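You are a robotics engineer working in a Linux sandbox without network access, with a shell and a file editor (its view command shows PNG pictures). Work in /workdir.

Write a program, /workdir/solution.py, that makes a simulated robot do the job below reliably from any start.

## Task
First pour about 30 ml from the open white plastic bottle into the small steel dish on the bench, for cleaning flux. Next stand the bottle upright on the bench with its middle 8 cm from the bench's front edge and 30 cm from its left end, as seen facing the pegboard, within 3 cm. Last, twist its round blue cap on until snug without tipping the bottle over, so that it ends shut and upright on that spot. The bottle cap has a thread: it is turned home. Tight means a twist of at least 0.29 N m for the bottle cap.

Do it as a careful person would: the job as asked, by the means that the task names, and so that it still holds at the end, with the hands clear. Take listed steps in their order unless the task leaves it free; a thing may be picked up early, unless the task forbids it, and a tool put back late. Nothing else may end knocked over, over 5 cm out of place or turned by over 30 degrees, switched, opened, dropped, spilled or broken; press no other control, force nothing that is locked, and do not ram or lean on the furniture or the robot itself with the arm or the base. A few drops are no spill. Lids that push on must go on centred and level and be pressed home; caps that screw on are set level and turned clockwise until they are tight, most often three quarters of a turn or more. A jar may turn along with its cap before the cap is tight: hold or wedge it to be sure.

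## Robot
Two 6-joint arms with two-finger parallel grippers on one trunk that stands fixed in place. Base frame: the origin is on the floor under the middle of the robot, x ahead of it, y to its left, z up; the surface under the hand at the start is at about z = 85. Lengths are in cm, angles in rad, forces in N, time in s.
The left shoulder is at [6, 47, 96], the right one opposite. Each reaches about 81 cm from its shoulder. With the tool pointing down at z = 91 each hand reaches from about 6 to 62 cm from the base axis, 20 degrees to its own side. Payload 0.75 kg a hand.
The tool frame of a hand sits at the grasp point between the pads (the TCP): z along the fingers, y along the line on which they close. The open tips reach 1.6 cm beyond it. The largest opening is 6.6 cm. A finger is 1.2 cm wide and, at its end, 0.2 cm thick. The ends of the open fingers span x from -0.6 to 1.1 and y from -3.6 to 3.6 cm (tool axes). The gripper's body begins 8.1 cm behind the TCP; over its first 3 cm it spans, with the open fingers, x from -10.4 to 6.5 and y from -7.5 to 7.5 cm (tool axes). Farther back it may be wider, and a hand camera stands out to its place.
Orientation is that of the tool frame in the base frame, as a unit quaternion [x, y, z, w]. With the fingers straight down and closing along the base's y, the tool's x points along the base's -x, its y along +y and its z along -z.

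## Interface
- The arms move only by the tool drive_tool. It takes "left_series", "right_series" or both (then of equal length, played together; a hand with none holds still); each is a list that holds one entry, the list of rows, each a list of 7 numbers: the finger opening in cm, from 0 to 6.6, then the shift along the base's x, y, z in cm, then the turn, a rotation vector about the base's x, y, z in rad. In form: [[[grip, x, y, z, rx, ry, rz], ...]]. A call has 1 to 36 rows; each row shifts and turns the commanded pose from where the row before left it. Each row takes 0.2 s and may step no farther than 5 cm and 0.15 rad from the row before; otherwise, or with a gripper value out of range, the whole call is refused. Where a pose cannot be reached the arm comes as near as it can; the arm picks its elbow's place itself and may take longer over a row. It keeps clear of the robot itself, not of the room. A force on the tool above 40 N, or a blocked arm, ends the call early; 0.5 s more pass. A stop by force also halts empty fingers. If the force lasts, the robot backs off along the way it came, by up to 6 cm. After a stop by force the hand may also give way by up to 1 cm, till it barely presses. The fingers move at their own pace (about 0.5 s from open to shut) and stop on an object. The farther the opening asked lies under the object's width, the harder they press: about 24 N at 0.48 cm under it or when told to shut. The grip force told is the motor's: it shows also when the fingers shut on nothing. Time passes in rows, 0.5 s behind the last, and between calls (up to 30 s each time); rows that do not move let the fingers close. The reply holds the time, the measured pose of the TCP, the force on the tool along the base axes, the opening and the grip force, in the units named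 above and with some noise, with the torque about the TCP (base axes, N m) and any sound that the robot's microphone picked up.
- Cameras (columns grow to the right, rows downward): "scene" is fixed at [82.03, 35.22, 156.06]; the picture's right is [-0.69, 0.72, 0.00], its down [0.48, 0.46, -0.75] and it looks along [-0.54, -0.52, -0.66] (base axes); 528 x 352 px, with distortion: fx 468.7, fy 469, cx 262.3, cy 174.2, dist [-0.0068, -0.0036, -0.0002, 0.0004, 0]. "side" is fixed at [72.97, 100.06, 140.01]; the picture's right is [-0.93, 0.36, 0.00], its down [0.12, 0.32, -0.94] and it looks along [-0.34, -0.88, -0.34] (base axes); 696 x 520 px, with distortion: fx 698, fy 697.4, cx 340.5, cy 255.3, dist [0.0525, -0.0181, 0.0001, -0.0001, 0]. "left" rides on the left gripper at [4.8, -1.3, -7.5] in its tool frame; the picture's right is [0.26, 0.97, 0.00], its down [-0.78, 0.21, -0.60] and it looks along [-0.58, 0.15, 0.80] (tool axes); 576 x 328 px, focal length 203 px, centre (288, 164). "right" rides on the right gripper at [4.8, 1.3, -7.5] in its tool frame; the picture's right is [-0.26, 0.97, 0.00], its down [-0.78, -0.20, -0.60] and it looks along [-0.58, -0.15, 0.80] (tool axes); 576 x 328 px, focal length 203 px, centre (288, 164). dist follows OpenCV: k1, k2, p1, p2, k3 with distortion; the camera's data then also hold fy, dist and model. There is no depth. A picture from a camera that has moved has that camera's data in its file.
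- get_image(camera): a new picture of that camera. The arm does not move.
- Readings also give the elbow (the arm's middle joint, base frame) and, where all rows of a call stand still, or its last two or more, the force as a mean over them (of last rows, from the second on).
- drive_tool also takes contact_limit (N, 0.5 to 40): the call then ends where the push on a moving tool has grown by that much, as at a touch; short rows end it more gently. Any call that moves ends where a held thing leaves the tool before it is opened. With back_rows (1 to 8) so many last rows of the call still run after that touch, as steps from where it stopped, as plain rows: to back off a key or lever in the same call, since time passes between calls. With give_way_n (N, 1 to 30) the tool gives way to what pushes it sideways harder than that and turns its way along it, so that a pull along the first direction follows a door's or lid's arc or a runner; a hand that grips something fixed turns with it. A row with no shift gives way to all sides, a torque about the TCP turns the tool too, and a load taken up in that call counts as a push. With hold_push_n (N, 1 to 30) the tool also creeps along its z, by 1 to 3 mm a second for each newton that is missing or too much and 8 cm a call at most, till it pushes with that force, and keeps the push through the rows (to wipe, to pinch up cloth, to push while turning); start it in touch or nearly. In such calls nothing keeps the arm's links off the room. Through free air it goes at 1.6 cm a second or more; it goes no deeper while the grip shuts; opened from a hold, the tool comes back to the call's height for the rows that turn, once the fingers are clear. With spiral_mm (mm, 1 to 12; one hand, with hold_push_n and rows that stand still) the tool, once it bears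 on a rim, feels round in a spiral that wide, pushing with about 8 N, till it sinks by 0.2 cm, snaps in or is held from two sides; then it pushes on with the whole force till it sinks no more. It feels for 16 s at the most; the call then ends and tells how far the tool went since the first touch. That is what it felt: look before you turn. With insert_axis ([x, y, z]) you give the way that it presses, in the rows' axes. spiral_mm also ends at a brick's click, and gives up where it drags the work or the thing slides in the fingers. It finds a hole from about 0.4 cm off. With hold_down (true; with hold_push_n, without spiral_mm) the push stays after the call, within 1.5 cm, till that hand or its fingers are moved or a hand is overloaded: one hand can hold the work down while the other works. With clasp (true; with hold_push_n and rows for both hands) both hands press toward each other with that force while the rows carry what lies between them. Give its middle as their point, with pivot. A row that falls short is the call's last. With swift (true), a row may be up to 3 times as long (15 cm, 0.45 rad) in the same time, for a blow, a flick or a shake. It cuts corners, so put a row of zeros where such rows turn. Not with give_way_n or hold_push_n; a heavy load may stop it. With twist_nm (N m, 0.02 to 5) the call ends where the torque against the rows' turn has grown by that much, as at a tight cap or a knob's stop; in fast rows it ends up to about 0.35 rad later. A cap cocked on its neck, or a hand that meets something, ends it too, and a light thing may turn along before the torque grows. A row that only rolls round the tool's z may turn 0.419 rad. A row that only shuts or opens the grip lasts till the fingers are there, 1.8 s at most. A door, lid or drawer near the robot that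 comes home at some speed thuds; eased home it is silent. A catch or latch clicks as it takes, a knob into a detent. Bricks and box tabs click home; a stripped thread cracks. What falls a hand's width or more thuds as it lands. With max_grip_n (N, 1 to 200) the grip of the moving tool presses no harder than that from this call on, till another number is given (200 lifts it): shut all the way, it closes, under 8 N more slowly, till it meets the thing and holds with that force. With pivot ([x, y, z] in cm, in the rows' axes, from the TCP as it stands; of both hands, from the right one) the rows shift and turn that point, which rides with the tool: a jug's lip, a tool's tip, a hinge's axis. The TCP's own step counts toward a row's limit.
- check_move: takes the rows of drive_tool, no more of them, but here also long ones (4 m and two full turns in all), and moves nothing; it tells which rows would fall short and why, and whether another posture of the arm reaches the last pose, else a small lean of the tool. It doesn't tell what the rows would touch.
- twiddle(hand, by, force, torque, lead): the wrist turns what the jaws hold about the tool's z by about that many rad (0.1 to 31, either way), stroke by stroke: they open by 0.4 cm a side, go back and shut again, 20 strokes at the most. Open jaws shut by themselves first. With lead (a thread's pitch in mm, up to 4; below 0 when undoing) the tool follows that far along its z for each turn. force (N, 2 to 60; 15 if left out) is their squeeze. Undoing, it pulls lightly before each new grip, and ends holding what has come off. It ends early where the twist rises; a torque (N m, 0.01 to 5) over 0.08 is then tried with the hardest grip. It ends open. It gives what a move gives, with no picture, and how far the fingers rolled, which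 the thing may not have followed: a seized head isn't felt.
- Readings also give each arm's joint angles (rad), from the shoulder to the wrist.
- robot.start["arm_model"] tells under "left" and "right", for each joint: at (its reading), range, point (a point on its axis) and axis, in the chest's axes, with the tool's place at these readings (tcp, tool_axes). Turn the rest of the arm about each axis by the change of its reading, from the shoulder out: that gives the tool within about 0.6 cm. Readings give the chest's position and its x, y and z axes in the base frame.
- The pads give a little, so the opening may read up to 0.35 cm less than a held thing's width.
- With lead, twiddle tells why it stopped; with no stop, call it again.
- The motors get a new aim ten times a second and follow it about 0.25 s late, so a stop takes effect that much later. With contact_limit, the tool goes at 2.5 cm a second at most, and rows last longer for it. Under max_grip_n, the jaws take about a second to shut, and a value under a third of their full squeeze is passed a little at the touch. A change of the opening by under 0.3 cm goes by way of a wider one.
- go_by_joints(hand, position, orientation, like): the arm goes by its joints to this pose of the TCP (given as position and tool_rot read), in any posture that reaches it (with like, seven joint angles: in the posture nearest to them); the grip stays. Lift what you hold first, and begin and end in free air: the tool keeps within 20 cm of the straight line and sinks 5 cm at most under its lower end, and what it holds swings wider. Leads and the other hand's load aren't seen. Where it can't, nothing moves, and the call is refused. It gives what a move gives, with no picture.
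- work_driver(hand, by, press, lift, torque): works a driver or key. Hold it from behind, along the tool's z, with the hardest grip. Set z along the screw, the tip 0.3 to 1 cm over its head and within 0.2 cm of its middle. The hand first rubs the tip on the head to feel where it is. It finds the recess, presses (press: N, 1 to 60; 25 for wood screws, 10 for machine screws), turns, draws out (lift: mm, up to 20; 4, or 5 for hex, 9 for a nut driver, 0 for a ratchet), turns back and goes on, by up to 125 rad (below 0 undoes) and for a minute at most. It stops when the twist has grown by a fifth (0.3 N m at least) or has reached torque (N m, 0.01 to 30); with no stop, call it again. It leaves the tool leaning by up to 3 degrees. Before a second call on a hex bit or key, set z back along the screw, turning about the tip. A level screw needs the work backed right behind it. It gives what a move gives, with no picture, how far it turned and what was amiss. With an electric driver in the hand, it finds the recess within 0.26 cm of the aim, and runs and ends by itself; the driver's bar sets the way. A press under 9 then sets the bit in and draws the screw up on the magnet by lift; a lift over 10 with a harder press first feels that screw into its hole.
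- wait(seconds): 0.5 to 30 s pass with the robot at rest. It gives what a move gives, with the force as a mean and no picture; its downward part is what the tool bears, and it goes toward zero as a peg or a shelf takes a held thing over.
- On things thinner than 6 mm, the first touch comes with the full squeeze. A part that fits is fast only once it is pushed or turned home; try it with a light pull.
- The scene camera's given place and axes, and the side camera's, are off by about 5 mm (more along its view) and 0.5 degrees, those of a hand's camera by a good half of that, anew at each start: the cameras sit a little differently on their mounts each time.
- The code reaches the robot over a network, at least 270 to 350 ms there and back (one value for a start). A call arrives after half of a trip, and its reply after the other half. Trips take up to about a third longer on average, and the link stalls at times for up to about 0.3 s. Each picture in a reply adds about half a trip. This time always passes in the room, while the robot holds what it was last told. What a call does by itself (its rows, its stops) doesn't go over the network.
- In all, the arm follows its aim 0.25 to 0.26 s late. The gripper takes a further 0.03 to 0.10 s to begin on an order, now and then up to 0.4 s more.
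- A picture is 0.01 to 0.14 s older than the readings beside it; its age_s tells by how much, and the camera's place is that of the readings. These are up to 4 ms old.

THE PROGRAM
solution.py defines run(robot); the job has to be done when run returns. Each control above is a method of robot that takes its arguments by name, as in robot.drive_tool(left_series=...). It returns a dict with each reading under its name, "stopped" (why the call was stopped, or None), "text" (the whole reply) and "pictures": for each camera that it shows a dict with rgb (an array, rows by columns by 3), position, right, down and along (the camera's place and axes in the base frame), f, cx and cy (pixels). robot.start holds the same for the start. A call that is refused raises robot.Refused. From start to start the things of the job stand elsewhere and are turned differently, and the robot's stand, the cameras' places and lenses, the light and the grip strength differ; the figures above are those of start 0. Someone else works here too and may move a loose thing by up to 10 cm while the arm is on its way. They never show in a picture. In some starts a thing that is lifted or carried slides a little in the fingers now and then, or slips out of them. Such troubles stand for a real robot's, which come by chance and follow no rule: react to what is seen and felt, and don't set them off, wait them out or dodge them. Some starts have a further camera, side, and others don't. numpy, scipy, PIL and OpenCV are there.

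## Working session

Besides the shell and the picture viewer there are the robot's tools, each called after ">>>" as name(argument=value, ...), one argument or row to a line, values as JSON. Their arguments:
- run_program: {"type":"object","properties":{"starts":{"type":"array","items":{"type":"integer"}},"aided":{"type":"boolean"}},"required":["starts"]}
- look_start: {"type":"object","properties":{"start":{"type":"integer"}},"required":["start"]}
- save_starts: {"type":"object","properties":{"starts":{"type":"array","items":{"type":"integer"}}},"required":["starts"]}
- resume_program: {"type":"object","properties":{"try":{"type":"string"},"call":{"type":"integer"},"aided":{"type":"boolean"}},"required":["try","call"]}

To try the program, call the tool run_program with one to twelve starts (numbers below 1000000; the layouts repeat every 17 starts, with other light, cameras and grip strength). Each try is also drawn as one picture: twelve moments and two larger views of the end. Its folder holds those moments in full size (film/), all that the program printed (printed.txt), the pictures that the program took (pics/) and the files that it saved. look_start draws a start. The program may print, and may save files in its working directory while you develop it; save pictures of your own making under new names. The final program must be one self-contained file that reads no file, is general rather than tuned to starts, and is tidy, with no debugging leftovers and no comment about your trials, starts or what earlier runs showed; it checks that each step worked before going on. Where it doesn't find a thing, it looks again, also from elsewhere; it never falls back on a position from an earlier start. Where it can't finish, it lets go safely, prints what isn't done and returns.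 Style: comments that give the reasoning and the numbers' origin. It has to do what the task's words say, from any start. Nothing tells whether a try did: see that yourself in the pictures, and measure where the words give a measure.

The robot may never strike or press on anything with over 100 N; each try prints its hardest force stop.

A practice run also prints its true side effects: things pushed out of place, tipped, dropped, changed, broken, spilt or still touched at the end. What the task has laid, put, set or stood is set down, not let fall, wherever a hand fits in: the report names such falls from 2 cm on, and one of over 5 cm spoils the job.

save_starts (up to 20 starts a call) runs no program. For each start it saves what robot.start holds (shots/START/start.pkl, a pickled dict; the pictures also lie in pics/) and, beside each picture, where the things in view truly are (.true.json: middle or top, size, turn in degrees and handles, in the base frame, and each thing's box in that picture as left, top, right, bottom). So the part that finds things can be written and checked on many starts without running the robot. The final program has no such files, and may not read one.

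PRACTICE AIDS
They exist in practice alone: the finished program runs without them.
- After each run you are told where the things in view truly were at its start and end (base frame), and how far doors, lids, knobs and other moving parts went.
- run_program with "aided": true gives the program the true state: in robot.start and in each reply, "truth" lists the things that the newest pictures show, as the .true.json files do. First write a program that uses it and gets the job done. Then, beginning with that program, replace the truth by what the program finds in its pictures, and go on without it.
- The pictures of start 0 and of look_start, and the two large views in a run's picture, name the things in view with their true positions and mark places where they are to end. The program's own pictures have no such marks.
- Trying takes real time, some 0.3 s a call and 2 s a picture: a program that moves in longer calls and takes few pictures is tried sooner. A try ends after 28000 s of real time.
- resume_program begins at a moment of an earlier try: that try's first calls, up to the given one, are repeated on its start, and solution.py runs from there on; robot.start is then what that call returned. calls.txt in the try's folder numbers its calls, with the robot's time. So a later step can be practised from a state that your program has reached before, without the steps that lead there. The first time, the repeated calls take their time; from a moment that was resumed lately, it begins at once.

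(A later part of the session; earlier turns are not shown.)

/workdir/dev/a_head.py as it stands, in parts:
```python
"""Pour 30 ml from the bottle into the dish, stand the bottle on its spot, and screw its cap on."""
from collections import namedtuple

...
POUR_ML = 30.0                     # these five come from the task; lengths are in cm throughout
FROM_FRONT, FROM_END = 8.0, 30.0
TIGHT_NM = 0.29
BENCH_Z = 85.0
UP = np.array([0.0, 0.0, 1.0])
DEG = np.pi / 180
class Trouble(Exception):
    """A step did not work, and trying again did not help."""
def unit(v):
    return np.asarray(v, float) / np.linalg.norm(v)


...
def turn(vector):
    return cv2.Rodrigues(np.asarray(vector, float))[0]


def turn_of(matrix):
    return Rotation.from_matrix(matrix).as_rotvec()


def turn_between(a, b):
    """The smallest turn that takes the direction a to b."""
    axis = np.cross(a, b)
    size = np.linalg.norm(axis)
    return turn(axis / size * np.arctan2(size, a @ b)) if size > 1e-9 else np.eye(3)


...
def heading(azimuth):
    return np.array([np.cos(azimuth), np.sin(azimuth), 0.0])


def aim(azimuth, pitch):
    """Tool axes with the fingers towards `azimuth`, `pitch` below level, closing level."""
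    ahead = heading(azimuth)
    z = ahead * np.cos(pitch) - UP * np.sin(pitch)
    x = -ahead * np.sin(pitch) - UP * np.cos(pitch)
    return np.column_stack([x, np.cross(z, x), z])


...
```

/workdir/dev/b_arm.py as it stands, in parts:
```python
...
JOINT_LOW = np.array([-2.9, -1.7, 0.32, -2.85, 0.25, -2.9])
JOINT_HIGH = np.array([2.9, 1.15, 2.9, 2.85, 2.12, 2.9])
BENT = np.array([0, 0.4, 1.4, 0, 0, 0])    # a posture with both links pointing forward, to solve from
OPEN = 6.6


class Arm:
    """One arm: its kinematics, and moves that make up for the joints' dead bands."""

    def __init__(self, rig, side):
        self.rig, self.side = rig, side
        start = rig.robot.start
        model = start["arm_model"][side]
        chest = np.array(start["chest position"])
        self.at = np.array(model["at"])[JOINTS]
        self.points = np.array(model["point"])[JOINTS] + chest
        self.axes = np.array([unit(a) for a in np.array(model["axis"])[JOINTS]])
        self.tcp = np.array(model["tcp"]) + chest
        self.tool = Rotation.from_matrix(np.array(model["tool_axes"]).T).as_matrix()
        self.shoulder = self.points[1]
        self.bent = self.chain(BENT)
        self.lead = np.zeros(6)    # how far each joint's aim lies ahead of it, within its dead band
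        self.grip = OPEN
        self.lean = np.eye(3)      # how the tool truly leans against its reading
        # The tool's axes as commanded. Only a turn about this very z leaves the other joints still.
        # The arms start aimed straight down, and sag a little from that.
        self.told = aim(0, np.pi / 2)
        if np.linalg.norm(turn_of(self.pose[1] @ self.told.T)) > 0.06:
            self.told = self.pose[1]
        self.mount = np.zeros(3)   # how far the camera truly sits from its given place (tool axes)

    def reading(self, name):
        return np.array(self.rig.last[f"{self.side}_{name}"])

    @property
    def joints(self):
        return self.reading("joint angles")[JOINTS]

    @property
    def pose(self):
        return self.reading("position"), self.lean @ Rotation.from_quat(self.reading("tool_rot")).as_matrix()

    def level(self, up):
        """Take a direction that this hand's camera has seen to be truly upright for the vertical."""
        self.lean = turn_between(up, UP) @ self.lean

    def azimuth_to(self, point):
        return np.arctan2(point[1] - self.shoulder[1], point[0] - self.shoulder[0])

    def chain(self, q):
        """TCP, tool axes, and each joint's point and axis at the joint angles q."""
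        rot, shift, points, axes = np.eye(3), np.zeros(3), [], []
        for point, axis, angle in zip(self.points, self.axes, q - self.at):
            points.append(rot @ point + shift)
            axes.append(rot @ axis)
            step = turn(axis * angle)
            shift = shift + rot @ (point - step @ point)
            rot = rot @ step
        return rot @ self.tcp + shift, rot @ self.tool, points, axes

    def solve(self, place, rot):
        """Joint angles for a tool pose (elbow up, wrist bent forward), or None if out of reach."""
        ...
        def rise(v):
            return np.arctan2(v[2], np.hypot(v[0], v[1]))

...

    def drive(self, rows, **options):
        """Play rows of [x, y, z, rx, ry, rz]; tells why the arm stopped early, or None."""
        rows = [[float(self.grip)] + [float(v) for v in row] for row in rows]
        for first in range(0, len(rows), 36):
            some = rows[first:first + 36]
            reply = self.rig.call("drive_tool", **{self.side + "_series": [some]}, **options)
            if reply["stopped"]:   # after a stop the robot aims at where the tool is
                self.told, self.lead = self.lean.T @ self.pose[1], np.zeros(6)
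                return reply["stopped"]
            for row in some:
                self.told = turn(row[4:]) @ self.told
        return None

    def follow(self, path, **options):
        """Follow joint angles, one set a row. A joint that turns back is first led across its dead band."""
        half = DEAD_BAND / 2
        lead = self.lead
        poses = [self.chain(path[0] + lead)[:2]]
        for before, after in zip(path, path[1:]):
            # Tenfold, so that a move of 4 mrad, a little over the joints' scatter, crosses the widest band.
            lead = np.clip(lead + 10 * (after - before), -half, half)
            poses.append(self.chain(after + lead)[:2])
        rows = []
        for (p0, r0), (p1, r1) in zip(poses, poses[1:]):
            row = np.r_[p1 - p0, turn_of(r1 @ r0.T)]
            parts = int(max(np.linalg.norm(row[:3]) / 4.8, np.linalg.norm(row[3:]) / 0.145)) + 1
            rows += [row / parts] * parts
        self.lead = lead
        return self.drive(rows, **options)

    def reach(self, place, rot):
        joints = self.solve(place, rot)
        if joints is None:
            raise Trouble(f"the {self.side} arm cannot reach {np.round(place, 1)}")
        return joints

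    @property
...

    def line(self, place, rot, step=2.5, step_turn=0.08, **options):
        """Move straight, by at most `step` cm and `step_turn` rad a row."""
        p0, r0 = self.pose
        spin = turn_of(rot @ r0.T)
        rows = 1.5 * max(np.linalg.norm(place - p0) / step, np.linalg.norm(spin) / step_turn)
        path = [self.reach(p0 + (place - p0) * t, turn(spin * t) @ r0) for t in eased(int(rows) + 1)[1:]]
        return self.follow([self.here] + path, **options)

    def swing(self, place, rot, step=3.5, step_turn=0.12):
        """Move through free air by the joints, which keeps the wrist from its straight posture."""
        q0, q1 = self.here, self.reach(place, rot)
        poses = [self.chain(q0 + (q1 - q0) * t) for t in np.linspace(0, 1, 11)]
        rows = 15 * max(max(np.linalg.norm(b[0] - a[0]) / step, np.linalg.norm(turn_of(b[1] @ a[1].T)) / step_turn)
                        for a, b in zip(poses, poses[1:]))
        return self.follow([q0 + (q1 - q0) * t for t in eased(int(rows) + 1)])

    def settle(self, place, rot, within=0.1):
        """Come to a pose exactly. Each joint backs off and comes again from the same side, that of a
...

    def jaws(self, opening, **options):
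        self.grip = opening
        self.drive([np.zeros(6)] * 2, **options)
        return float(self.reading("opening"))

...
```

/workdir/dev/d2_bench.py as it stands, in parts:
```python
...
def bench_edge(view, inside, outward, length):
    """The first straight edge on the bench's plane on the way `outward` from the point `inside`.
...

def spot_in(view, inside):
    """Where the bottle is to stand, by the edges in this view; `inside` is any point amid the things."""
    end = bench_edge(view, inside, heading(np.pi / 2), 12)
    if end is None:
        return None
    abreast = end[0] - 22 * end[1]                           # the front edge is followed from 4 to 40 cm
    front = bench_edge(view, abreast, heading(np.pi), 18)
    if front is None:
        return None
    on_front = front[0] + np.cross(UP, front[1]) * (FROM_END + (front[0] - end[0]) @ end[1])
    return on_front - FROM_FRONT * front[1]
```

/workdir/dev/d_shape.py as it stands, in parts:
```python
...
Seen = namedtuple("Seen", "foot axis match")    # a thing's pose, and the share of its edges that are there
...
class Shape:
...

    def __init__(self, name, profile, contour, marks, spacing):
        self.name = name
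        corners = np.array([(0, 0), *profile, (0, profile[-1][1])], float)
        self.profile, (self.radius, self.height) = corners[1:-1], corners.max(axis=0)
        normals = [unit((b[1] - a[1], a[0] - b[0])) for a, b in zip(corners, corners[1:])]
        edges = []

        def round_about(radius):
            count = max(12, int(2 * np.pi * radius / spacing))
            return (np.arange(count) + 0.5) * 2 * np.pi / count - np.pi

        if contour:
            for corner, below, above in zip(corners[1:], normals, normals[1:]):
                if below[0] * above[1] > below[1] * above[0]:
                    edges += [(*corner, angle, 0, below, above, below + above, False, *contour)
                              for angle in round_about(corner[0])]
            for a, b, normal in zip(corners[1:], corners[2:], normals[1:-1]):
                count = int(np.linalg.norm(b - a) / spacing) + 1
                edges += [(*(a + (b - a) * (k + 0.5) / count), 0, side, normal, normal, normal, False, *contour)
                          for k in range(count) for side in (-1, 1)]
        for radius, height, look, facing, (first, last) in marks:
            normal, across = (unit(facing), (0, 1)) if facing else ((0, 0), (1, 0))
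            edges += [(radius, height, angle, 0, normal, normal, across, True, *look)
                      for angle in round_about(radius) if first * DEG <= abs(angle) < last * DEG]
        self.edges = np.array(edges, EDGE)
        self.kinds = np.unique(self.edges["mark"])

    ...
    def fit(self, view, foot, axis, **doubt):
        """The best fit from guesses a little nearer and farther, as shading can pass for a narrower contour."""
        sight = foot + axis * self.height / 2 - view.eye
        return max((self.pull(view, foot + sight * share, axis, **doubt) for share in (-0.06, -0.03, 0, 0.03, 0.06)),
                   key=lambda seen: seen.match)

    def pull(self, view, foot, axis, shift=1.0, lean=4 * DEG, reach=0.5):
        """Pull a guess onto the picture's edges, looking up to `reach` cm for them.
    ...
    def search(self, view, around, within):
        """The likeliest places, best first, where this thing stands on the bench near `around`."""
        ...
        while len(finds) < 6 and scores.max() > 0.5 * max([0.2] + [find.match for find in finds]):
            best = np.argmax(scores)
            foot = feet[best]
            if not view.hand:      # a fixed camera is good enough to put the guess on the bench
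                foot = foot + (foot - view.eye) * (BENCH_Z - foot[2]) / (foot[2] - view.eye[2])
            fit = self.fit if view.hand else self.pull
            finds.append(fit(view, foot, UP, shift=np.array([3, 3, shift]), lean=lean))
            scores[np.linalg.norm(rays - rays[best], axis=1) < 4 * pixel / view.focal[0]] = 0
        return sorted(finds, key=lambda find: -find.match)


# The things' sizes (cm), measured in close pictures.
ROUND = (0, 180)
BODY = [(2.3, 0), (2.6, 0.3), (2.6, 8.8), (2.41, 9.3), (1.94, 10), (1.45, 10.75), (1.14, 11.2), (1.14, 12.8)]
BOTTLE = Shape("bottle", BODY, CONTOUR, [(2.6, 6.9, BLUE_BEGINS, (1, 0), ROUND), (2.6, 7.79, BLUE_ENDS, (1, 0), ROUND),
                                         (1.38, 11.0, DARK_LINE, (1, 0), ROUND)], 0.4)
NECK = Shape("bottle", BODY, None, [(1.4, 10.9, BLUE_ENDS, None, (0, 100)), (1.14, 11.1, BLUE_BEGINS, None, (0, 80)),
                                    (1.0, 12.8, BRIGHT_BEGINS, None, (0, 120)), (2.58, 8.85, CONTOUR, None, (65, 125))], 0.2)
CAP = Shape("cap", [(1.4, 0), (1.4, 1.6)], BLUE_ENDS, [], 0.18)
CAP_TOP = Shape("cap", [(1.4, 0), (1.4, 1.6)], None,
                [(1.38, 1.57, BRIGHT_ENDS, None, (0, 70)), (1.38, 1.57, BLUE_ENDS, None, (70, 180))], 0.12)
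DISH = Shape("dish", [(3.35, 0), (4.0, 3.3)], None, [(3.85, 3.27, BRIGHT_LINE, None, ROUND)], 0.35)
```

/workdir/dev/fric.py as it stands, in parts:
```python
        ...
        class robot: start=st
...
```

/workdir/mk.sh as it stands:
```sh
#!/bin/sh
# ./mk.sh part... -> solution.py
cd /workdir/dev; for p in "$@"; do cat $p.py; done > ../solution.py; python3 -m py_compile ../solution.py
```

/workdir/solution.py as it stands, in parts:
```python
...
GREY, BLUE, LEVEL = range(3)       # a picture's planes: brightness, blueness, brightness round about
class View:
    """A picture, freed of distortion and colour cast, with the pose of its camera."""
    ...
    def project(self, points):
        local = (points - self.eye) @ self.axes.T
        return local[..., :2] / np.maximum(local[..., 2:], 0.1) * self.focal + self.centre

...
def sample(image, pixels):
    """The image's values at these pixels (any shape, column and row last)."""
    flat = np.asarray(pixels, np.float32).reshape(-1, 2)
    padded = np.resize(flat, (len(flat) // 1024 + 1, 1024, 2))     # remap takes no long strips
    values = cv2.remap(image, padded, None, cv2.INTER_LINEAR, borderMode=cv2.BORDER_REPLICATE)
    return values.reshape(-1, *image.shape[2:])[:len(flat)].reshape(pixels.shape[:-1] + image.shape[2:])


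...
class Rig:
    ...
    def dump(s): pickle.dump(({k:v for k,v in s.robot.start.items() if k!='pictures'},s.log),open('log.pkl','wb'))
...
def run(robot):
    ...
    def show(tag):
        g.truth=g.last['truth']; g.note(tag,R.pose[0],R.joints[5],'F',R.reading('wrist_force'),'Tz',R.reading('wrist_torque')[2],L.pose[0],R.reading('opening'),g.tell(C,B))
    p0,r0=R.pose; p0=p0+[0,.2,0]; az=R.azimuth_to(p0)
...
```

View /tmp/a.png

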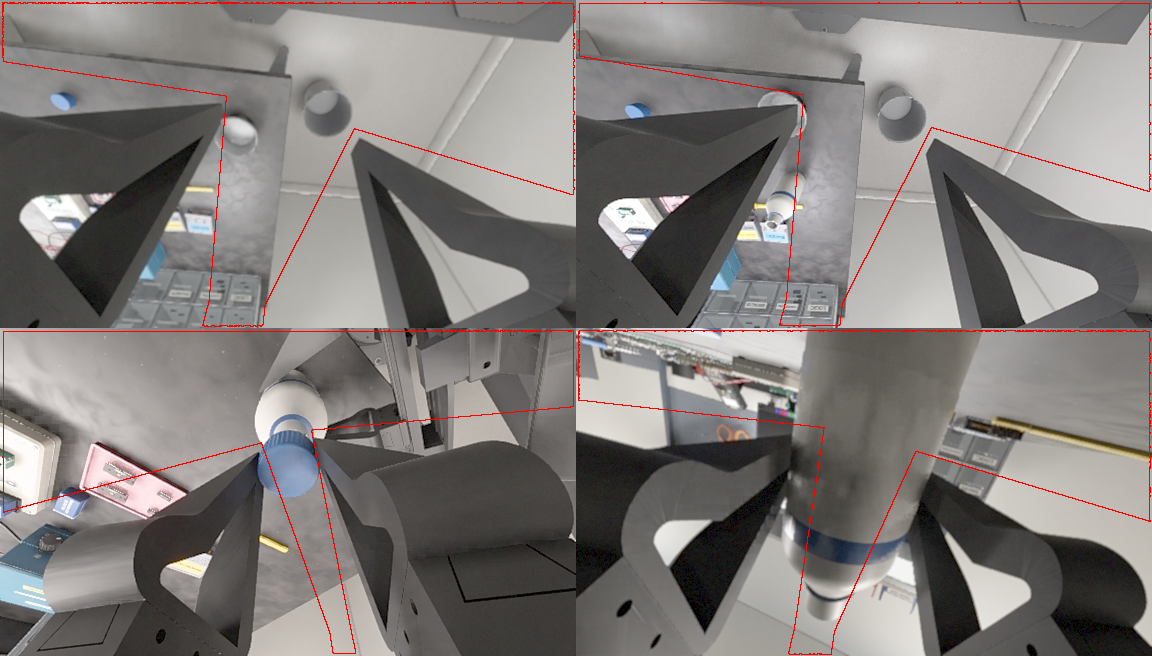

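```bash
cd /workdir && python3 - <<'E'
s=open('/workdir/dev/d2_bench.py').read()
i=s.index("def spot_in")
s=s[:i]+'''def spot_in(view, feet):
    """Where the bottle is to stand, by the edges that this view shows beyond the things' feet."""
    end = bench_edge(view, np.array([feet[:, 0].mean(), feet[:, 1].max() - 2, BENCH_Z]), heading(np.pi / 2), 12)
    if end is None:
        return None
    front = bench_edge(view, np.array([feet[:, 0].min() + 2, end[0][1] - 22, BENCH_Z]), heading(np.pi), 18)
    if front is None:
        return None
    on_front = front[0] + np.cross(UP, front[1]) * (FROM_END + (front[0] - end[0]) @ end[1])
    return on_front - FROM_FRONT * front[1]


# ---------------------------------------------------------------- liquid in the dish

HEIGHTS = np.arange(-0.8, 2.4, 0.04)


def inner_radius(height):
    return 3.25 + 0.18 * height


def far_wall(view, dish):
    """The picture's brightness on the dish's far inner wall, a row for each of HEIGHTS."""
    away = unit(np.cross(np.cross(dish.axis, dish.foot - view.eye), dish.axis))
    angles = np.linspace(-50, 50, 41)[:, None] * DEG
    radial = np.cos(angles) * away + np.sin(angles) * np.cross(dish.axis, away)
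    points = dish.foot + inner_radius(HEIGHTS)[:, None, None] * radial + HEIGHTS[:, None, None] * dish.axis
    return sample(view.planes, view.project(points))[..., GREY]


def poured(before, after):
    """How many ml the dish holds, from the height up to which its wall has changed."""
    change = np.median(np.log((after + 15) / (before + 15)), axis=1)
    step = change[:-12] - change[12:]
    best = np.argmax(abs(step))
    depth = max(HEIGHTS[best + 6] - 0.1, 0)
    return np.pi * inner_radius(0.1 + depth / 2) ** 2 * depth * (abs(step[best]) > 0.06)
'''
open('/workdir/dev/d2_bench.py','w').write(s)

s=open('/workdir/dev/b_arm.py').read()
s=s.replace('''OPEN = 6.6

''','''OPEN = 6.6
# Balls that fill the hand's given spans: x, y beyond the pad, z and radius for each finger and its
# rail, then x, y, z and radius for the motor, the camera's mount and the wrist.
FINGER = np.array([[0.3, 0.1, 0.9, 0.8], [0.3, 0.7, -2, 1.6], [0, 1.5, -6, 2.4], [-0.5, 1.7, -10, 2.5]])
PALM = np.array([[2.5, 0, -11, 4], [-3, 0, -12, 3.5], [-7.4, 0, -11, 3], [0, 0, -17, 4]])


def gap(balls, others):
    """The least distance between two sets of balls."""
    return np.min(np.linalg.norm(balls[:, None, :3] - others[:, :3], axis=-1) - balls[:, 3:] - others[:, 3])

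''')
s=s.replace('''        self.mount = np.zeros(3)   # how far the camera truly sits from its given place (tool axes)
''','''        self.camera = (start["pictures"][side]["position"] - self.pose[0]) @ self.pose[1]
        self.mount = np.zeros(3)   # how far the camera truly sits from that given place (tool axes)
        self.shape = self.held = self.width = None      # what the hand holds, its pose in tool axes, its width
''')
s=s.replace('''    def level(self, up):''','''    @property
    def opening(self):
        return float(self.reading("opening"))

    @property
    def carried(self):
        place, rot = self.pose
        return Seen(place + rot @ self.held.foot, rot @ self.held.axis, self.held.match)

    def carrying(self, foot, axis, rot):
        """The pose, turned about like `rot`, that brings the held thing to this foot and axis."""
        rot = turn_between(rot @ self.held.axis, axis) @ rot
        return foot - rot @ self.held.foot, rot

    def down(self, place, roll=0.0):
        """Tool axes that point down at `place` with the last joint at `roll`."""
        return aim(self.azimuth_to(place) - roll, np.pi / 2)

    def level(self, up):''')
i=s.index("    def drive(self"); j=s.index("    def follow(self")
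s=s[:i]+'''    def body(self, place, rot, opening=OPEN):
        """Balls round hand and forearm at a pose."""
        joints = self.solve(place, rot)
        points = self.chain(self.joints if joints is None else joints)[2]
        finger = FINGER + [0, opening / 2, 0, 0]
        hand = np.vstack([finger, finger * [1, -1, 1, 1], PALM])
        hand[:, :3] = place + hand[:, :3] @ rot.T
        return np.vstack([hand, np.column_stack([np.linspace(points[4], points[2], 6), np.full(6, 4.0)])])

    def ease(self, poses):
        """How far (rad) the joints stay from their limits at all these poses; negative if one is out of reach."""
        joints = [self.solve(*pose) for pose in poses]
        if any(q is None for q in joints):
            return -np.inf
        return min(np.min(joints - JOINT_LOW), np.min(JOINT_HIGH - joints))

    def drive(self, rows, **options):
        """Play rows of [x, y, z, rx, ry, rz]. Tells whether a stop that the options ask for came."""
        rows = [[float(self.grip)] + [float(v) for v in row] for row in rows]
        for first in range(0, len(rows), 36):
            some = rows[first:first + 36]
            stopped = self.rig.call("drive_tool", **{self.side + "_series": [some]}, **options)["stopped"]
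            for row in some:
                self.told = turn(row[4:]) @ self.told
            if stopped:            # after a stop the robot aims at where the tool is
                self.told, self.lead = self.lean.T @ self.pose[1], np.zeros(6)
            if self.held and self.opening < self.width - 0.8:
                self.held = None
                raise Trouble(f"the {self.shape.name} left the {self.side} hand")
            if stopped and not options:
                raise Trouble(f"the {self.side} arm was {stopped}")
            if stopped:
                return True
        return False

'''+s[j:]
s=s.replace('''    def follow(self, path, **options):''','''    def follow(self, path):''')
s=s.replace('''        self.lead = lead
        return self.drive(rows, **options)
''','''        self.lead = lead
        self.drive(rows)

    def rest(self):
        """Take the lead off the joints. Left on, it makes them creep by some mm in ten seconds."""
        (p0, r0), (p1, r1) = self.chain(self.here + self.lead)[:2], self.chain(self.here)[:2]
        self.lead = np.zeros(6)
        self.drive([np.r_[p1 - p0, turn_of(r1 @ r0.T)]])
''')
s=s.replace("def line(self, place, rot, step=2.5, step_turn=0.08, **options):","def line(self, place, rot, step=2.5, step_turn=0.08):").replace("return self.follow([self.here] + path, **options)","self.follow([self.here] + path)").replace("return self.follow([q0","self.follow([q0")
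i=s.index("    def jaws(self")
s=s[:i]+'''    def rise(self, height, step=2.5):
        place, rot = self.pose
        self.line(place + UP * height, rot, step)

    def jaws(self, opening):
        self.grip, self.held = opening, None
        self.drive([np.zeros(6)] * 2)

    def take(self, shape, seen):
        """Shut the jaws on a thing that was seen between them."""
        self.jaws(0)
        # The pads give by up to 0.35 cm.
        if not -0.6 < self.opening - 2 * shape.radius < 0.3:
            raise Trouble(f"the {self.side} hand missed the {shape.name}")
        place, rot = self.pose
        # The jaws bring it to their middle.
        middle = (seen.foot - place) @ rot * [1, 0, 1]
        self.shape, self.held, self.width = shape, Seen(middle, seen.axis @ rot, seen.match), self.opening

    def check_hold(self, **doubt):
        """See how the held thing sits now, since it may have slid in the fingers. Gives the view."""
        view, (foot, axis, _), (place, rot) = self.view(), self.carried, self.pose
        seen = self.shape.fit(view, foot, axis, **doubt)
        if seen.match < 0.9 * self.held.match:
            turned = [turn(rot[:, 1] * angle * DEG) for angle in (-20, -10, 0, 10, 20)]
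            others = [self.shape.fit(view, place + r @ (foot - place) - UP * drop, r @ axis)
                      for r in turned for drop in (0, 0.7, 1.4)]
            other = max(others, key=lambda other: other.match)
            seen = other if other.match > 1.15 * seen.match else seen
        self.rig.note('  hold', self.side, (seen.foot - place) @ rot, seen.axis @ rot, seen.match, self.rig.tell(self.shape))  # DEV
        if seen.match < self.shape.sure:
            raise Trouble(f"the {self.shape.name} cannot be made out in the {self.side} hand")
        self.held = Seen((seen.foot - place) @ rot, seen.axis @ rot, seen.match)
        return view

    def view(self):
        place, rot = self.pose
        view = View(self.rig.picture(self.side), (place, rot, self.opening))
        view.eye = place + self.lean @ (view.eye - place) + rot @ self.mount
        view.axes = view.axes @ self.lean.T
        return view

    def calibrate(self, sightings):
        """Find the tool's true lean and the camera's true place from looks at one point.

        A sighting is the tool's pose and the point in its axes. The point stays where it is,
        so looks from two heights show the lean, and looks at two rolls the camera's place.
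        """
        rows, targets = [np.diag([0, 0, 0, 1 / (5 * DEG), 1 / (5 * DEG), 1 / 0.4, 1 / 0.4])], [np.zeros(7)]
        for place, rot, local in sightings:
            offset, sight = rot @ local, rot @ (local - self.camera)
            distance, along = np.linalg.norm(sight), np.outer(unit(sight), unit(sight))
            # The direction is good to a pixel, the distance only to a few per cent.
            weight = (np.eye(3) - along) / (0.005 * distance) + along / (0.002 * distance ** 2)
            rows.append(weight @ np.column_stack([np.eye(3), np.cross(offset, np.eye(3)[:2]).T, -rot[:, :2]]))
            targets.append(weight @ (place + offset))
        point, lean, mount = np.split(np.linalg.lstsq(np.vstack(rows), np.concatenate(targets), rcond=None)[0], [3, 5])
        self.rig.note('  calibrate', point, lean / DEG, mount, (np.vstack(rows) @ np.r_[point, lean, mount] - np.concatenate(targets))[7:])  # DEV
        self.lean, self.mount = turn(np.r_[lean, 0]) @ self.lean, self.mount + np.r_[mount, 0]
        return point
'''
open('/workdir/dev/b_arm.py','w').write(s)

s=open('/workdir/dev/d_shape.py').read()
s=s.replace('''    def __init__(self, name, profile, contour, marks, spacing):
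        self.name = name
''','''    def __init__(self, name, profile, contour, marks, spacing, sure):
        self.name, self.sure = name, sure      # from the match `sure` on, a find is believed
''')
s=s.replace("ROUND)], 0.4)","ROUND)], 0.4, 0.33)").replace("(65, 125))], 0.2)","(65, 125))], 0.2, 0.45)").replace("[], 0.18)","[], 0.18, 0.42)").replace("(70, 180))], 0.12)","(70, 180))], 0.12, 0.5)").replace("ROUND)], 0.35)","ROUND)], 0.35, 0.5)")
s=s.replace('''        return sorted(finds, key=lambda find: -find.match)
''','''        return sorted(finds, key=lambda find: -find.match)

    def find(self, view, around, within):
        """The best of them, if it can be believed."""
        finds = self.search(view, around, within)
        return finds[0] if finds and finds[0].match > self.sure else None
''')
open('/workdir/dev/d_shape.py','w').write(s)
E
cat > dev/f_job.py <<'E'


# ---------------------------------------------------------------- the job

# Pairs of places from which the left and the right hand's cameras overlook the bench.
LOOKOUTS = [([24, 20, 113], [25, -20, 113]), ([30, 6, 113], [30, -32, 113]), ([28, 34, 113], [32, -4, 113])]
WORKPLACE = (np.array([38.0, 0.0]), 36)    # middle and radius of what both hands reach
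# The left hand's two holds on the bottle, as pitch and height. The first keeps the hand above the
# dish. The second is flatter, so that the right hand can turn over the neck.
CARRY, STEADY = (28 * DEG, 6.5), (14 * DEG, 5.8)
ML_PER_RAD = 360           # near level, what the bottle gives for more tilt
WOUND_BACK = -2.6          # the right wrist's roll at the start of a stroke; it turns up to 2.9


def apart(a, b):
    return np.hypot(a[0] - b[0], a[1] - b[1])


class Job:
    def __init__(self, robot):
        self.robot, self.last = robot, robot.start
        self.left, self.right = Arm(self, "left"), Arm(self, "right")
        self.fixed = [name for name in ("scene", "side") if name in robot.start["pictures"]]
        self.places = {}           # where each thing was last seen standing
        self.poured = 0.0
        self.spot = None
        self.cap_on = False
        self.calibrated = False

    def call(self, name, **arguments):
        self.last = getattr(self.robot, name)(**arguments)
        return self.last

    def picture(self, camera):
        return self.robot.get_image(camera=camera)["pictures"][camera]

    # ------------------------------------------------------------ room to move

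    def other(self, arm):
        return self.right if arm is self.left else self.left

    def in_the_way(self, arm, but=None):
        """Balls round the other arm and round the things that stand on the bench."""
        other = self.other(arm)
        balls = [other.body(*other.pose)] + [shape.balls(foot) for shape, foot in self.places.items() if shape is not but]
        if other.held:
            balls.append(other.shape.balls(*other.carried[:2]))
        return np.vstack(balls)

    def park(self, arm):
        """Take an empty hand, or the one with the cap, up and to its own side."""
        if arm.pose[0][2] < 101:
            place, rot = arm.pose
            back = unit((arm.shoulder - place) * [1, 1, 0])
            arm.swing(place + 4 * back + UP * (105 - place[2]), aim(arm.azimuth_to(place), 75 * DEG)
                      if rot[2, 2] > -0.95 else rot)
        place = np.array([23, 30 * np.sign(arm.shoulder[1]), 111])
        if np.linalg.norm(arm.pose[0] - place) > 3:
            arm.swing(place, arm.down(place))

    # ------------------------------------------------------------ finding things

    def look_round(self, lookouts):
        """Move the empty hands to a pair of lookouts; gives the views of all cameras that are free."""
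        views = []
        for arm, place in zip((self.left, self.right), np.array(lookouts, float)):
            rot = aim(-0.2 * np.sign(arm.shoulder[1]), 92 * DEG)
            if not arm.held and gap(arm.body(place, rot), self.in_the_way(arm)) > 5:
                if arm.pose[0][2] < 105:
                    self.park(arm)
                arm.swing(place, rot)
                views.append(arm.view())
        return [View(self.picture(name)) for name in self.fixed] + views

    def candidates(self, shape, views):
        """Where a thing may stand, those places first on which several views agree."""
        finds = [[find for find in shape.search(view, *WORKPLACE) if find.match > 0.6 * shape.sure] for view in views]
        ranked = []
        for find in sum(finds, []):        # the fixed cameras come first, and give the better place
            if all(apart(find.foot, foot) > 5 for _, foot in ranked):
                votes = [max([0] + [other.match for other in some if apart(other.foot, find.foot) < 5]) for some in finds]
                ranked.append((np.linalg.norm(votes), np.r_[find.foot[:2], BENCH_Z]))
        ranked.sort(key=lambda entry: -entry[0])
        self.note(' candidates', shape.name, *[np.r_[foot[:2], votes] for votes, foot in ranked[:3]], self.tell(shape))  # DEV
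        return [foot for votes, foot in ranked[:3] if votes > shape.sure]

    def survey(self):
        for lookouts in LOOKOUTS:
            missing = [shape for shape in (BOTTLE, DISH, CAP) if shape not in self.places]
            if missing:
                views = self.look_round(lookouts)
                for shape in missing:
                    self.places.update({shape: foot for foot in self.candidates(shape, views)[:1]})

    def guesses(self, shape):
        if shape in self.places:
            yield self.places.pop(shape)
        for lookouts in LOOKOUTS:
            yield from self.candidates(shape, self.look_round(lookouts))

    def locate(self, shape, look):
        """Find a thing close up, as someone may have moved it. `look` brings a camera to a guess."""
        for guess in self.guesses(shape):
            for _ in range(3):
                seen = look(guess)
                self.note(' locate', shape.name, guess, *(seen or ()), self.tell(shape))  # DEV
                if seen is None:
                    break
                self.places[shape] = np.r_[seen.foot[:2], BENCH_Z]
                if apart(seen.foot, guess) < 4:
                    return seen
                guess = self.places.pop(shape)
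        raise Trouble(f"the {shape.name} is not to be found")

    def find_spot(self, foot):
        """The bottle's spot as the left arm reads it, given its reading of where the bottle stands.

        A fixed camera may be off by 3 cm, but it is off alike for the bottle and for the edges.
        """
        def spot_by(view, bottle):
            dish = DISH.find(view, self.places[DISH], 5) if DISH in self.places else None
            feet = [bottle] + ([dish.foot] if dish else [])
            view.screens = [*BOTTLE.balls(bottle, margin=0.8), *(DISH.balls(dish.foot, margin=1.2) if dish else [])]
            if not view.hand:
                view.screens += [ball + [0, 0, 0, 1] for arm in (self.left, self.right) for ball in arm.body(*arm.pose)]
            return spot_in(view, np.array(feet))

        views = [View(self.picture(name)) for name in self.fixed]
        for view in views:
            bottle = BOTTLE.find(view, foot, 4.5)
            spot = spot_by(view, bottle.foot) if bottle else None
            self.note(' spot', bottle and bottle.foot, bottle and bottle.match, spot, 'arm', foot, self.tell(BOTTLE))  # DEV
            if spot is not None:
                return spot + foot - bottle.foot
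        for view in views:
            spot = spot_by(view, foot)
            if spot is not None:
                return np.r_[spot[:2], foot[2]]
        for lookouts in LOOKOUTS:
            for view in self.look_round(lookouts):
                spot = spot_by(view, foot)
                if spot is not None:
                    return np.r_[spot[:2], foot[2]]
        raise Trouble("the bench's edges are not to be found")

    # ------------------------------------------------------------ the bottle

    def way_to_bottle(self, foot, hold):
        """The left hand's poses on its way to the bottle: a look from above, then three ever nearer."""
        pitch, height = hold
        obstacles = self.in_the_way(self.left, but=BOTTLE)

        def way(azimuth):
            ahead = heading(azimuth)
            return [(foot + UP * 18 - ahead * 9, aim(azimuth, 50 * DEG))] + [
                (foot + UP * (height + up) - ahead * back, aim(azimuth, pitch)) for back, up in ((8, 3.5), (4.5, 0.7), (0, 0))]

        def merit(azimuth):
            poses = way(azimuth)
            ease = self.left.ease(poses + [(poses[-1][0] + UP * 7, poses[-1][1])])
            room = min(gap(self.left.body(*pose), obstacles) for pose in poses)
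            return 8 * min(ease, 0.35) + 2 * min(room, 2.5) - abs(azimuth + 20 * DEG)

        azimuth = max(np.arange(-120, 41, 5) * DEG, key=merit)
        if merit(azimuth) == -np.inf:
            raise Trouble("the bottle is out of the left hand's reach")
        return azimuth, way(azimuth)

    def grasp_bottle(self, hold):
        left = self.left

        def look(guess):
            left.swing(*self.way_to_bottle(guess, hold)[1][0])
            return BOTTLE.find(left.view(), guess, 13)

        left.grip = OPEN
        self.park(self.right)
        seen = self.locate(BOTTLE, look)
        azimuth, way = self.way_to_bottle(seen.foot, hold)
        offsets = [(place - seen.foot, rot) for place, rot in way[1:]]
        for stage, (offset, rot) in enumerate(offsets):
            if stage == 0:
                left.swing(seen.foot + offset, rot)
            elif stage == 1:
                left.settle(seen.foot + offset, rot, within=0.15)
            else:
                left.line(seen.foot + offset, rot, step=1)
            seen = BOTTLE.find(left.view(), seen.foot, 2)
            if seen is None:
                raise Trouble("the bottle is no longer before the left hand")
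            self.note(' near', azimuth / DEG, left.pose[0], seen.foot, seen.axis[:2] / DEG, seen.match, self.tell(BOTTLE))  # DEV
            if stage < 2:          # the bottle stands upright, so it shows how the tool truly leans
                place = left.pose[0]
                left.level(seen.axis)
                seen = Seen(place + turn_between(seen.axis, UP) @ (seen.foot - place), UP, seen.match)
        if abs((seen.foot - left.pose[0]) @ rot[:, 1]) > 0.2:      # or one pad would push it over
            left.settle(seen.foot + offset, rot)
        left.take(BOTTLE, seen._replace(axis=UP))
        self.places[BOTTLE], self.floor, self.pitch = seen.foot, seen.foot[2], hold[0]
        left.check_hold(lean=1.5 * DEG)
        # The bottle is now midway between the pads. If it looks otherwise, the camera is off by that.
        off = (left.held.foot + left.held.axis * hold[1])[1] * np.array([0, 1, 0])
        left.mount, left.held = left.mount - off, left.held._replace(foot=left.held.foot - off)

    def lift_bottle(self):
        """Raise the bottle's foot to 5.5 cm, well over the dish."""
        left = self.left
        left.rise(1.5, step=1)
        left.check_hold()
        left.rise(self.floor + 5.5 - left.carried.foot[2], step=1.5)

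    def set_down(self, arm, foot, rot):
        """Stand the held thing on the bench at `foot`, and open the hand."""
        arm.check_hold()
        arm.settle(*arm.carrying(foot + UP * 1.3, UP, rot), within=0.3)
        # Friction hides a light touch from the force reading. The soft arm just stops sinking.
        for count in range(12):
            before = arm.pose[0][2]
            arm.rise(-0.35)
            if count and before - arm.pose[0][2] < 0.12:
                break
        else:
            raise Trouble(f"the {arm.shape.name} does not come to rest on the bench")
        arm.rest()
        stood = arm.carried
        self.note(' down', count, stood.foot, stood.axis[:2] / DEG, self.tell(arm.shape))  # DEV
        arm.jaws(OPEN)
        return stood

    def stand_bottle(self, foot):
        """Carry the bottle to `foot`, stand it there and draw the hand back. Gives where it stands."""
        left = self.left
        azimuth = self.way_to_bottle(foot, CARRY)[0]
        rot = aim(azimuth, self.pitch)
        left.swing(*left.carrying(foot + UP * 5.5, UP, rot), step=2, step_turn=0.06)
        stood = self.set_down(left, foot, rot)
        seen = BOTTLE.find(left.view(), stood.foot, 2)
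        self.places[BOTTLE] = (seen or stood).foot
        self.leave_bottle()
        if seen is None:
            raise Trouble("the bottle does not stand where it was put")
        return seen.foot

    def leave_bottle(self):
        place, rot = self.left.pose
        self.left.line(place - 8 * unit(rot[:, 2] * [1, 1, 0]) + UP * 3.5, rot, step=1.5)
        self.park(self.left)

    # ------------------------------------------------------------ pouring

    def pouring(self, dish, azimuth, tilt, above=0.0):
        """The left hand's pose with the bottle tilted towards `azimuth` and its lip over the dish."""
        ahead = heading(azimuth)
        axis, under = UP * np.cos(tilt) + ahead * np.sin(tilt), ahead * np.cos(tilt) - UP * np.sin(tilt)
        # The lip is 3.2 cm over the rim, which the shoulder then clears by 1.4 cm; while the bottle is
        # steeper, it is as high as keeps the foot 3 cm over the bench. The stream arcs forward a little.
        height = max(6.5, 3 + 12.5 * axis[2] - 1.5 * under[2]) + above
        lip = dish + UP * height - 0.8 * ahead
        foot = lip - BOTTLE.height * axis - BODY[-1][0] * under
        return self.left.carrying(foot, axis, aim(azimuth, self.pitch + tilt))

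    def way_to_pour(self, dish):
        """The direction in which to pour, and the pose from which the right camera watches from the side."""
        left, right = self.left, self.right

        def poses(azimuth):
            return [self.pouring(dish, azimuth, tilt * DEG, above) for tilt, above in ((30, 3), (65, 2.5), (72, 0), (92, 0))]

        def watching(azimuth, pitch, distance):
            # From 39 degrees up, the near rim leaves the far wall's foot free, and the neck its lower half.
            rot = aim(azimuth, pitch)
            return dish + UP * 1.5 - distance * aim(azimuth, 39 * DEG)[:, 2] - rot @ right.camera, rot

        def merit(option):
            azimuth, pitch, distance = option
            pose = watching(*option)
            ease = right.ease([pose])
            room = gap(right.body(*pose), taken) if ease > 0 else 0
            return (20 * min(ease, 0.15) + 3 * min(room, 4) - distance / 3 - 5 * pitch
                    - 2 * abs(azimuth - along - np.pi / 2))

        radial = left.azimuth_to(dish)
        along = max(radial + np.arange(-60, 61, 5) * DEG, key=lambda a: 5 * min(left.ease(poses(a)), 0.2) - abs(a - radial))
        taken = np.vstack([left.body(*pose) for pose in poses(along)])
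        best = max(product(right.azimuth_to(dish) + np.arange(-45, 31, 15) * DEG, np.arange(50, 76, 6) * DEG,
                           (23, 26, 29, 33)), key=merit)
        self.note(' pour plan', radial / DEG, along / DEG, left.ease(poses(along)), best[0] / DEG, best[1] / DEG, best[2], gap(right.body(*watching(*best)), taken))  # DEV
        if left.ease(poses(along)) < 0 or merit(best) == -np.inf:
            raise Trouble("the dish is out of reach")
        return along, watching(*best)

    def watch(self, dish):
        view = self.right.view()
        seen = DISH.fit(view, dish.foot, dish.axis, shift=0.5, lean=2 * DEG)
        if seen.match < 0.8 * DISH.sure or apart(seen.foot, dish.foot) > 1.5:
            raise Trouble("the dish is no longer under the bottle")
        return view, seen

    def pour(self):
        left, right = self.left, self.right
        self.survey()
        self.tag = 'grasp'  # DEV
        self.grasp_bottle(CARRY)
        self.spot = self.find_spot(self.places[BOTTLE])
        self.lift_bottle()
        azimuth = None

        def look(guess):
            nonlocal azimuth
            self.park(right)
            azimuth, watching = self.way_to_pour(guess)
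            left.swing(*self.pouring(guess, azimuth, 30 * DEG, 3), step=2, step_turn=0.06)
            right.swing(*watching)
            right.rest()
            return DISH.find(right.view(), guess, 13)

        self.tag = 'dish'  # DEV
        dish = self.locate(DISH, look)
        # The two arms' readings differ by up to 2 cm. So the right camera, which sees both,
        # tells how far the lip truly is from the dish.
        target = np.r_[dish.foot[:2], self.floor]
        for above in (2.5, 1.0):
            left.check_hold()
            left.line(*self.pouring(target, azimuth, 66 * DEG, above), step=1.5, step_turn=0.06)
            left.rest()
            view, dish = self.watch(dish)
            carried = left.carried
            mouth = carried.foot + BOTTLE.height * carried.axis
            shifts = [dish.foot - target + np.array(step) for step in product((-1, 0, 1), repeat=3)]
            seen = max((BOTTLE.pull(view, carried.foot + shift, carried.axis) for shift in shifts), key=lambda s: s.match)
            seen = BOTTLE.fit(view, seen.foot, seen.axis)
            self.note(' lip', dish.foot, dish.axis[:2] / DEG, dish.match, mouth, seen.foot + BOTTLE.height * seen.axis, seen.match, np.arccos(seen.axis[2]) / DEG, np.arccos(carried.axis[2]) / DEG, self.tell(BOTTLE), self.tell(DISH))  # DEV
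            if seen.match < 0.8 * BOTTLE.sure:
                raise Trouble("the bottle cannot be made out over the dish")
            target = mouth + dish.foot - (seen.foot + BOTTLE.height * seen.axis)
        left.check_hold()
        self.tag = 'pour'  # DEV
        self.trickle(dish, target, azimuth)
        left.line(*self.pouring(target, azimuth, 60 * DEG, 1), step=1.5)       # briskly, to cut the stream off
        self.watch(dish)  # DEV
        self.park(right)
        left.line(*self.pouring(target, azimuth, 30 * DEG, 3), step=1.5, step_turn=0.06)

    def trickle(self, dish, target, azimuth):
        """Tilt on by small steps, till the level in the dish shows that it is enough."""
        left, tilt, before = self.left, 72 * DEG, None
        while self.poured < POUR_ML - 2.5:
            if tilt > 89 * DEG:
                raise Trouble("no liquid is seen to rise in the dish")
            left.line(*self.pouring(target, azimuth, tilt), step=1, step_turn=0.03)
            left.rest()
            self.call("wait", seconds=2)
            wall = far_wall(*self.watch(dish))
            if before is None:
                before = wall
            self.poured = poured(before, wall)
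            self.note(' tilt', tilt / DEG, np.arccos(left.carried.axis[2]) / DEG, self.poured, left.pose[0], self.right.pose[0], self.tell(BOTTLE))  # DEV
            tilt += np.clip(0.8 * (POUR_ML - self.poured) / ML_PER_RAD, 0.3 * DEG, 1.3 * DEG)

    # ------------------------------------------------------------ standing it on its spot

    def stand(self):
        self.tag = 'stand'  # DEV
        for _ in range(3):
            if not self.left.held:
                self.grasp_bottle(CARRY)
                self.spot = self.find_spot(self.places[BOTTLE])
                self.lift_bottle()
            foot = self.stand_bottle(np.r_[self.spot[:2], self.floor])
            self.spot = self.find_spot(foot)
            self.note(' stood', foot, self.spot, self.tell(BOTTLE))  # DEV
            if apart(foot, self.spot) < 1.3:
                return
        raise Trouble(f"the bottle stands {apart(foot, self.spot):.1f} cm off its spot")

    # ------------------------------------------------------------ the cap

    def see_cap(self, foot, within):
        """The cap from close above, standing upright near `foot`."""
        view = self.right.view()
        guesses = [foot + np.array(step) * within for step in product((-0.5, 0, 0.5), (-0.5, 0, 0.5), (0,))]
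        seen = max((CAP_TOP.pull(view, guess, UP, reach=0.6) for guess in guesses), key=lambda s: s.match)
        seen = CAP_TOP.fit(view, seen.foot, UP, lean=1.5 * DEG)
        self.note(' cap', self.right.pose[0], seen.foot, seen.axis[:2] / DEG, seen.match, self.tell(CAP))  # DEV
        if seen.match < CAP_TOP.sure:
            raise Trouble("the cap is no longer under the right hand")
        return seen.foot + (seen.axis - UP) * CAP.height

    def grip_cap(self, foot, rot):
        """Come down on the cap, and shut on it with its middle on the axis of the wrist's roll."""
        right = self.right
        # With the TCP 0.3 cm over the cap's top, the tips end 0.3 cm over its foot.
        for above, within in ((2, 0.3), (0.3, 0.1)):
            right.settle(foot + UP * (CAP.height + above), rot, within)
            foot = self.see_cap(foot, 0.6)
        if apart(foot, right.pose[0]) > 0.15:
            right.settle(foot + UP * (CAP.height + above), rot)
        right.take(CAP_TOP, Seen(foot, UP, 0.7))
        right.check_hold(lean=1.5 * DEG)

    def pick_cap(self):
        right = self.right

        def look(guess):
            right.swing(guess + UP * 20 - 2 * heading(right.azimuth_to(guess)), right.down(guess, -0.8))
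            view = right.view()
            seen = CAP.find(view, guess, 13)
            seen = seen and CAP_TOP.fit(view, seen.foot, UP, reach=0.3)
            return seen if seen and seen.match > 0.8 * CAP_TOP.sure else None

        def merit(roll):
            pose = (foot + UP * 1.9, right.down(foot, roll))
            return 3 * min(gap(right.body(*pose, right.grip), obstacles), 2) - roll / 2

        right.grip = 4.8           # a cm to spare on either side
        self.park(self.left)
        seen = self.locate(CAP, look)
        foot = seen.foot + (seen.axis - UP) * CAP.height
        obstacles = self.in_the_way(right, but=CAP)
        roll = max(np.arange(WOUND_BACK, 2.6, 0.2), key=merit)
        sightings = []
        # At 8.5 cm the gripper's body passes over the bottle.
        for next_roll in (roll + (1.7 if roll < 0 else -1.7), roll, None):
            place, rot = right.pose
            sightings.append((place, rot, (foot + UP * CAP.height - place) @ rot))
            if next_roll is not None:
                if len(sightings) == 1:
                    right.swing(foot + UP * 16, right.down(foot, next_roll), step_turn=0.14)
                right.swing(foot + UP * 8.5, right.down(foot, next_roll), step_turn=0.14)
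                foot = self.see_cap(foot, 1.5)
        foot = right.calibrate(sightings) - UP * CAP.height
        self.note(' pick', roll, gap(right.body(foot + UP * 1.9, right.down(foot, roll), 4.8), obstacles))  # DEV
        self.grip_cap(foot, right.down(foot, roll))
        self.places[CAP] = foot
        right.rise(2, step=1)
        right.check_hold(lean=1.5 * DEG)
        right.rise(16)

    def seat_cap(self):
        """Bring the cap over the neck by sight, and let it sink onto the thread."""
        right = self.right
        mouth = self.left.carried.foot + UP * BOTTLE.height
        rot = right.down(mouth, WOUND_BACK)

        def over(height):
            return right.carrying(mouth + UP * height, UP, rot)

        def see_mouth(within):
            view = right.check_hold(lean=1.5 * DEG)
            view.screens = list(CAP.balls(*right.carried[:2], margin=0.3))
            seen = NECK.find(view, mouth, within)
            seen = seen and NECK.fit(view, seen.foot + (seen.axis - UP) * 11.5, UP, lean=1.5 * DEG)
            if seen is None:
                raise Trouble("the bottle's neck is not to be seen under the cap")
            self.note(' mouth', seen.foot + seen.axis * BOTTLE.height, seen.axis[:2] / DEG, seen.match, 'cap', right.carried.foot, self.tell(CAP), self.tell(BOTTLE))  # DEV
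            return seen.foot + seen.axis * BOTTLE.height

        def depth():
            right.check_hold(lean=1.5 * DEG)
            self.note(' depth', mouth - right.carried.foot, self.tell(CAP), self.tell(BOTTLE))  # DEV
            return mouth[2] - right.carried.foot[2]

        right.swing(*over(8), step_turn=0.14)
        mouth = see_mouth(4)
        for _ in range(4):
            right.settle(*over(2.8), within=0.15)
            mouth = see_mouth(1.5)
            right.settle(*over(0.6), within=0.07)
            # The cap has under a mm of play. On the rim it is 0 deep, on the thread 0.9 cm.
            right.drive([np.zeros(6)] * 12, hold_push_n=3)
            if depth() < 0.55:
                right.drive([np.zeros(6)] * 8, hold_push_n=4, spiral_mm=2)
            if depth() > 0.55:
                self.cap_on = True
                self.places.pop(CAP, None)
                return
            right.rise(4, step=1)
        raise Trouble("the cap does not go onto the neck")

    def leave_cap(self):
        """Open and rise in one row: the push is still on, and would sink the open hand by a cm."""
        right = self.right
        right.grip, right.held = 4.8, None
        right.drive([np.r_[UP * 1.8, 0, 0, 0], np.zeros(6), np.zeros(6)])
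        right.rise(3.5, step=1.5)

    def twist(self):
        return float(self.right.reading("wrist_torque")[2])

    def tighten(self):
        right, turned = self.right, 0.0
        while turned < 4 * np.pi:
            start = right.joints[5]
            if start > 2.2:
                foot = right.carried.foot
                self.leave_cap()
                rot = right.down(foot, WOUND_BACK)
                right.swing(right.pose[0], rot, step_turn=0.14)
                self.grip_cap(foot, rot)
                continue
            # Slowly, since the twist rises by 0.5 N m in 0.1 rad, and then the cap climbs out of the fingers.
            stopped = right.roll(min(2.5 - start, 1.75), step=0.05, hold_push_n=3, twist_nm=0.2)
            self.note(' roll', stopped, right.joints[5], self.twist(), right.pose[0], right.opening, self.tell(CAP), self.tell(BOTTLE))  # DEV
            if stopped or self.twist() > 0.2:
                for _ in range(10):
                    right.roll(0.025)
                    self.note(' snug', right.joints[5], self.twist(), right.opening, self.tell(CAP))  # DEV
                    if self.twist() > TIGHT_NM + 0.14:
                        return
            turned += right.joints[5] - start
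        raise Trouble("the cap does not get tight")

    def close(self):
        left, right = self.left, self.right
        self.tag = 'cap'  # DEV
        self.pick_cap()
        self.tag = 'steady'  # DEV
        self.grasp_bottle(STEADY)
        left.rest()
        self.tag = 'seat'  # DEV
        self.seat_cap()
        self.tighten()
        self.tag = 'end'  # DEV
        self.leave_cap()
        right.view(); left.view()  # DEV
        self.park(right)
        left.jaws(OPEN)
        self.leave_bottle()
        self.note(' end', self.find_spot(self.places[BOTTLE]), self.tell(BOTTLE), self.tell(CAP))  # DEV


def run(robot):
    job = Job(robot)
    job.pour()
    job.stand()
    job.close()
E
cat > dev/z_dev.py <<'E'


import pickle, traceback
_Job, _run = Job, run
NAMES = {'bottle': 'alcohol bottle', 'cap': 'bottle cap', 'dish': 'steel dish'}
class Job(_Job):
    def __init__(s, robot):
        s.out = open('notes.txt', 'w'); s.n = 0; s.log = []; s.tag = 'survey'; s.truth = {}; s.calls = 0
        s.keep(robot.start); _Job.__init__(s, robot); Job.me = s
    def keep(s, r):
        s.fresh = {t['name']: t for t in r.get('truth') or []}; s.truth.update(s.fresh)
    def call(s, name, **kw):
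        r = _Job.call(s, name, **kw); s.keep(r); s.calls += 1
        s.log.append((name, kw, {k: v for k, v in r.items() if k not in ('pictures', 'truth', 'text')}))
        x = {k: v for k, v in r.items() if k not in s.robot.start and 'allow' not in k and 'mean force' not in k and 'so far' not in k and 'stopped in' not in k and k != 'truth'}
        if r['stopped'] or x: s.note('  !', name, r['stopped'], x)
        return r
    def picture(s, cam):
        r = s.robot.get_image(camera=cam); p = r['pictures'][cam]; s.keep(r); s.calls += 1
        pickle.dump(dict(pic=p, cam=cam, truth=r.get('truth'), lean={A.side: A.lean for A in (s.left, s.right)}, mount={A.side: A.mount for A in (s.left, s.right)},
                         held={A.side: A.held and tuple(A.carried) for A in (s.left, s.right)}, r={k: v for k, v in s.last.items() if k not in ('pictures', 'truth', 'text')}), open(f'p{s.n:03d}_{cam}_{s.tag}.pkl', 'wb')); s.n += 1
        return p
    def tell(s, shape):
        n = NAMES[shape.name]; t = s.truth.get(n)
        return '<%s%s %s t%s y%s>' % (shape.name[0], '' if n in s.fresh else '?', t.get('centre'), t.get('tilt'), int(t.get('yaw'))) if t else ''
    def note(s, *x):
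        print('%.0f c%d p%d' % (s.last['time_s'], s.calls, s.n - 1), *[np.round(v, 2).tolist() if isinstance(v, (np.ndarray, float, np.floating)) else v for v in x], file=s.out, flush=True)
def run(robot):
    try:
        _run(robot)
    except Exception:
        Job.me.note(traceback.format_exc()); print(traceback.format_exc()[-400:])
    pickle.dump(({k: v for k, v in robot.start.items() if k != 'pictures'}, Job.me.log), open('log.pkl', 'wb'))
E
sed -i 's/^from collections import namedtuple/from collections import namedtuple\nfrom itertools import product/' dev/a_head.py
cat > dev.sh <<'E'
#!/bin/sh
cd /workdir; ./mk.sh a_head c_view d_shape d2_bench b_arm f_job z_dev
E
chmod +x dev.sh; ./dev.sh
```

```text
(no output)
```

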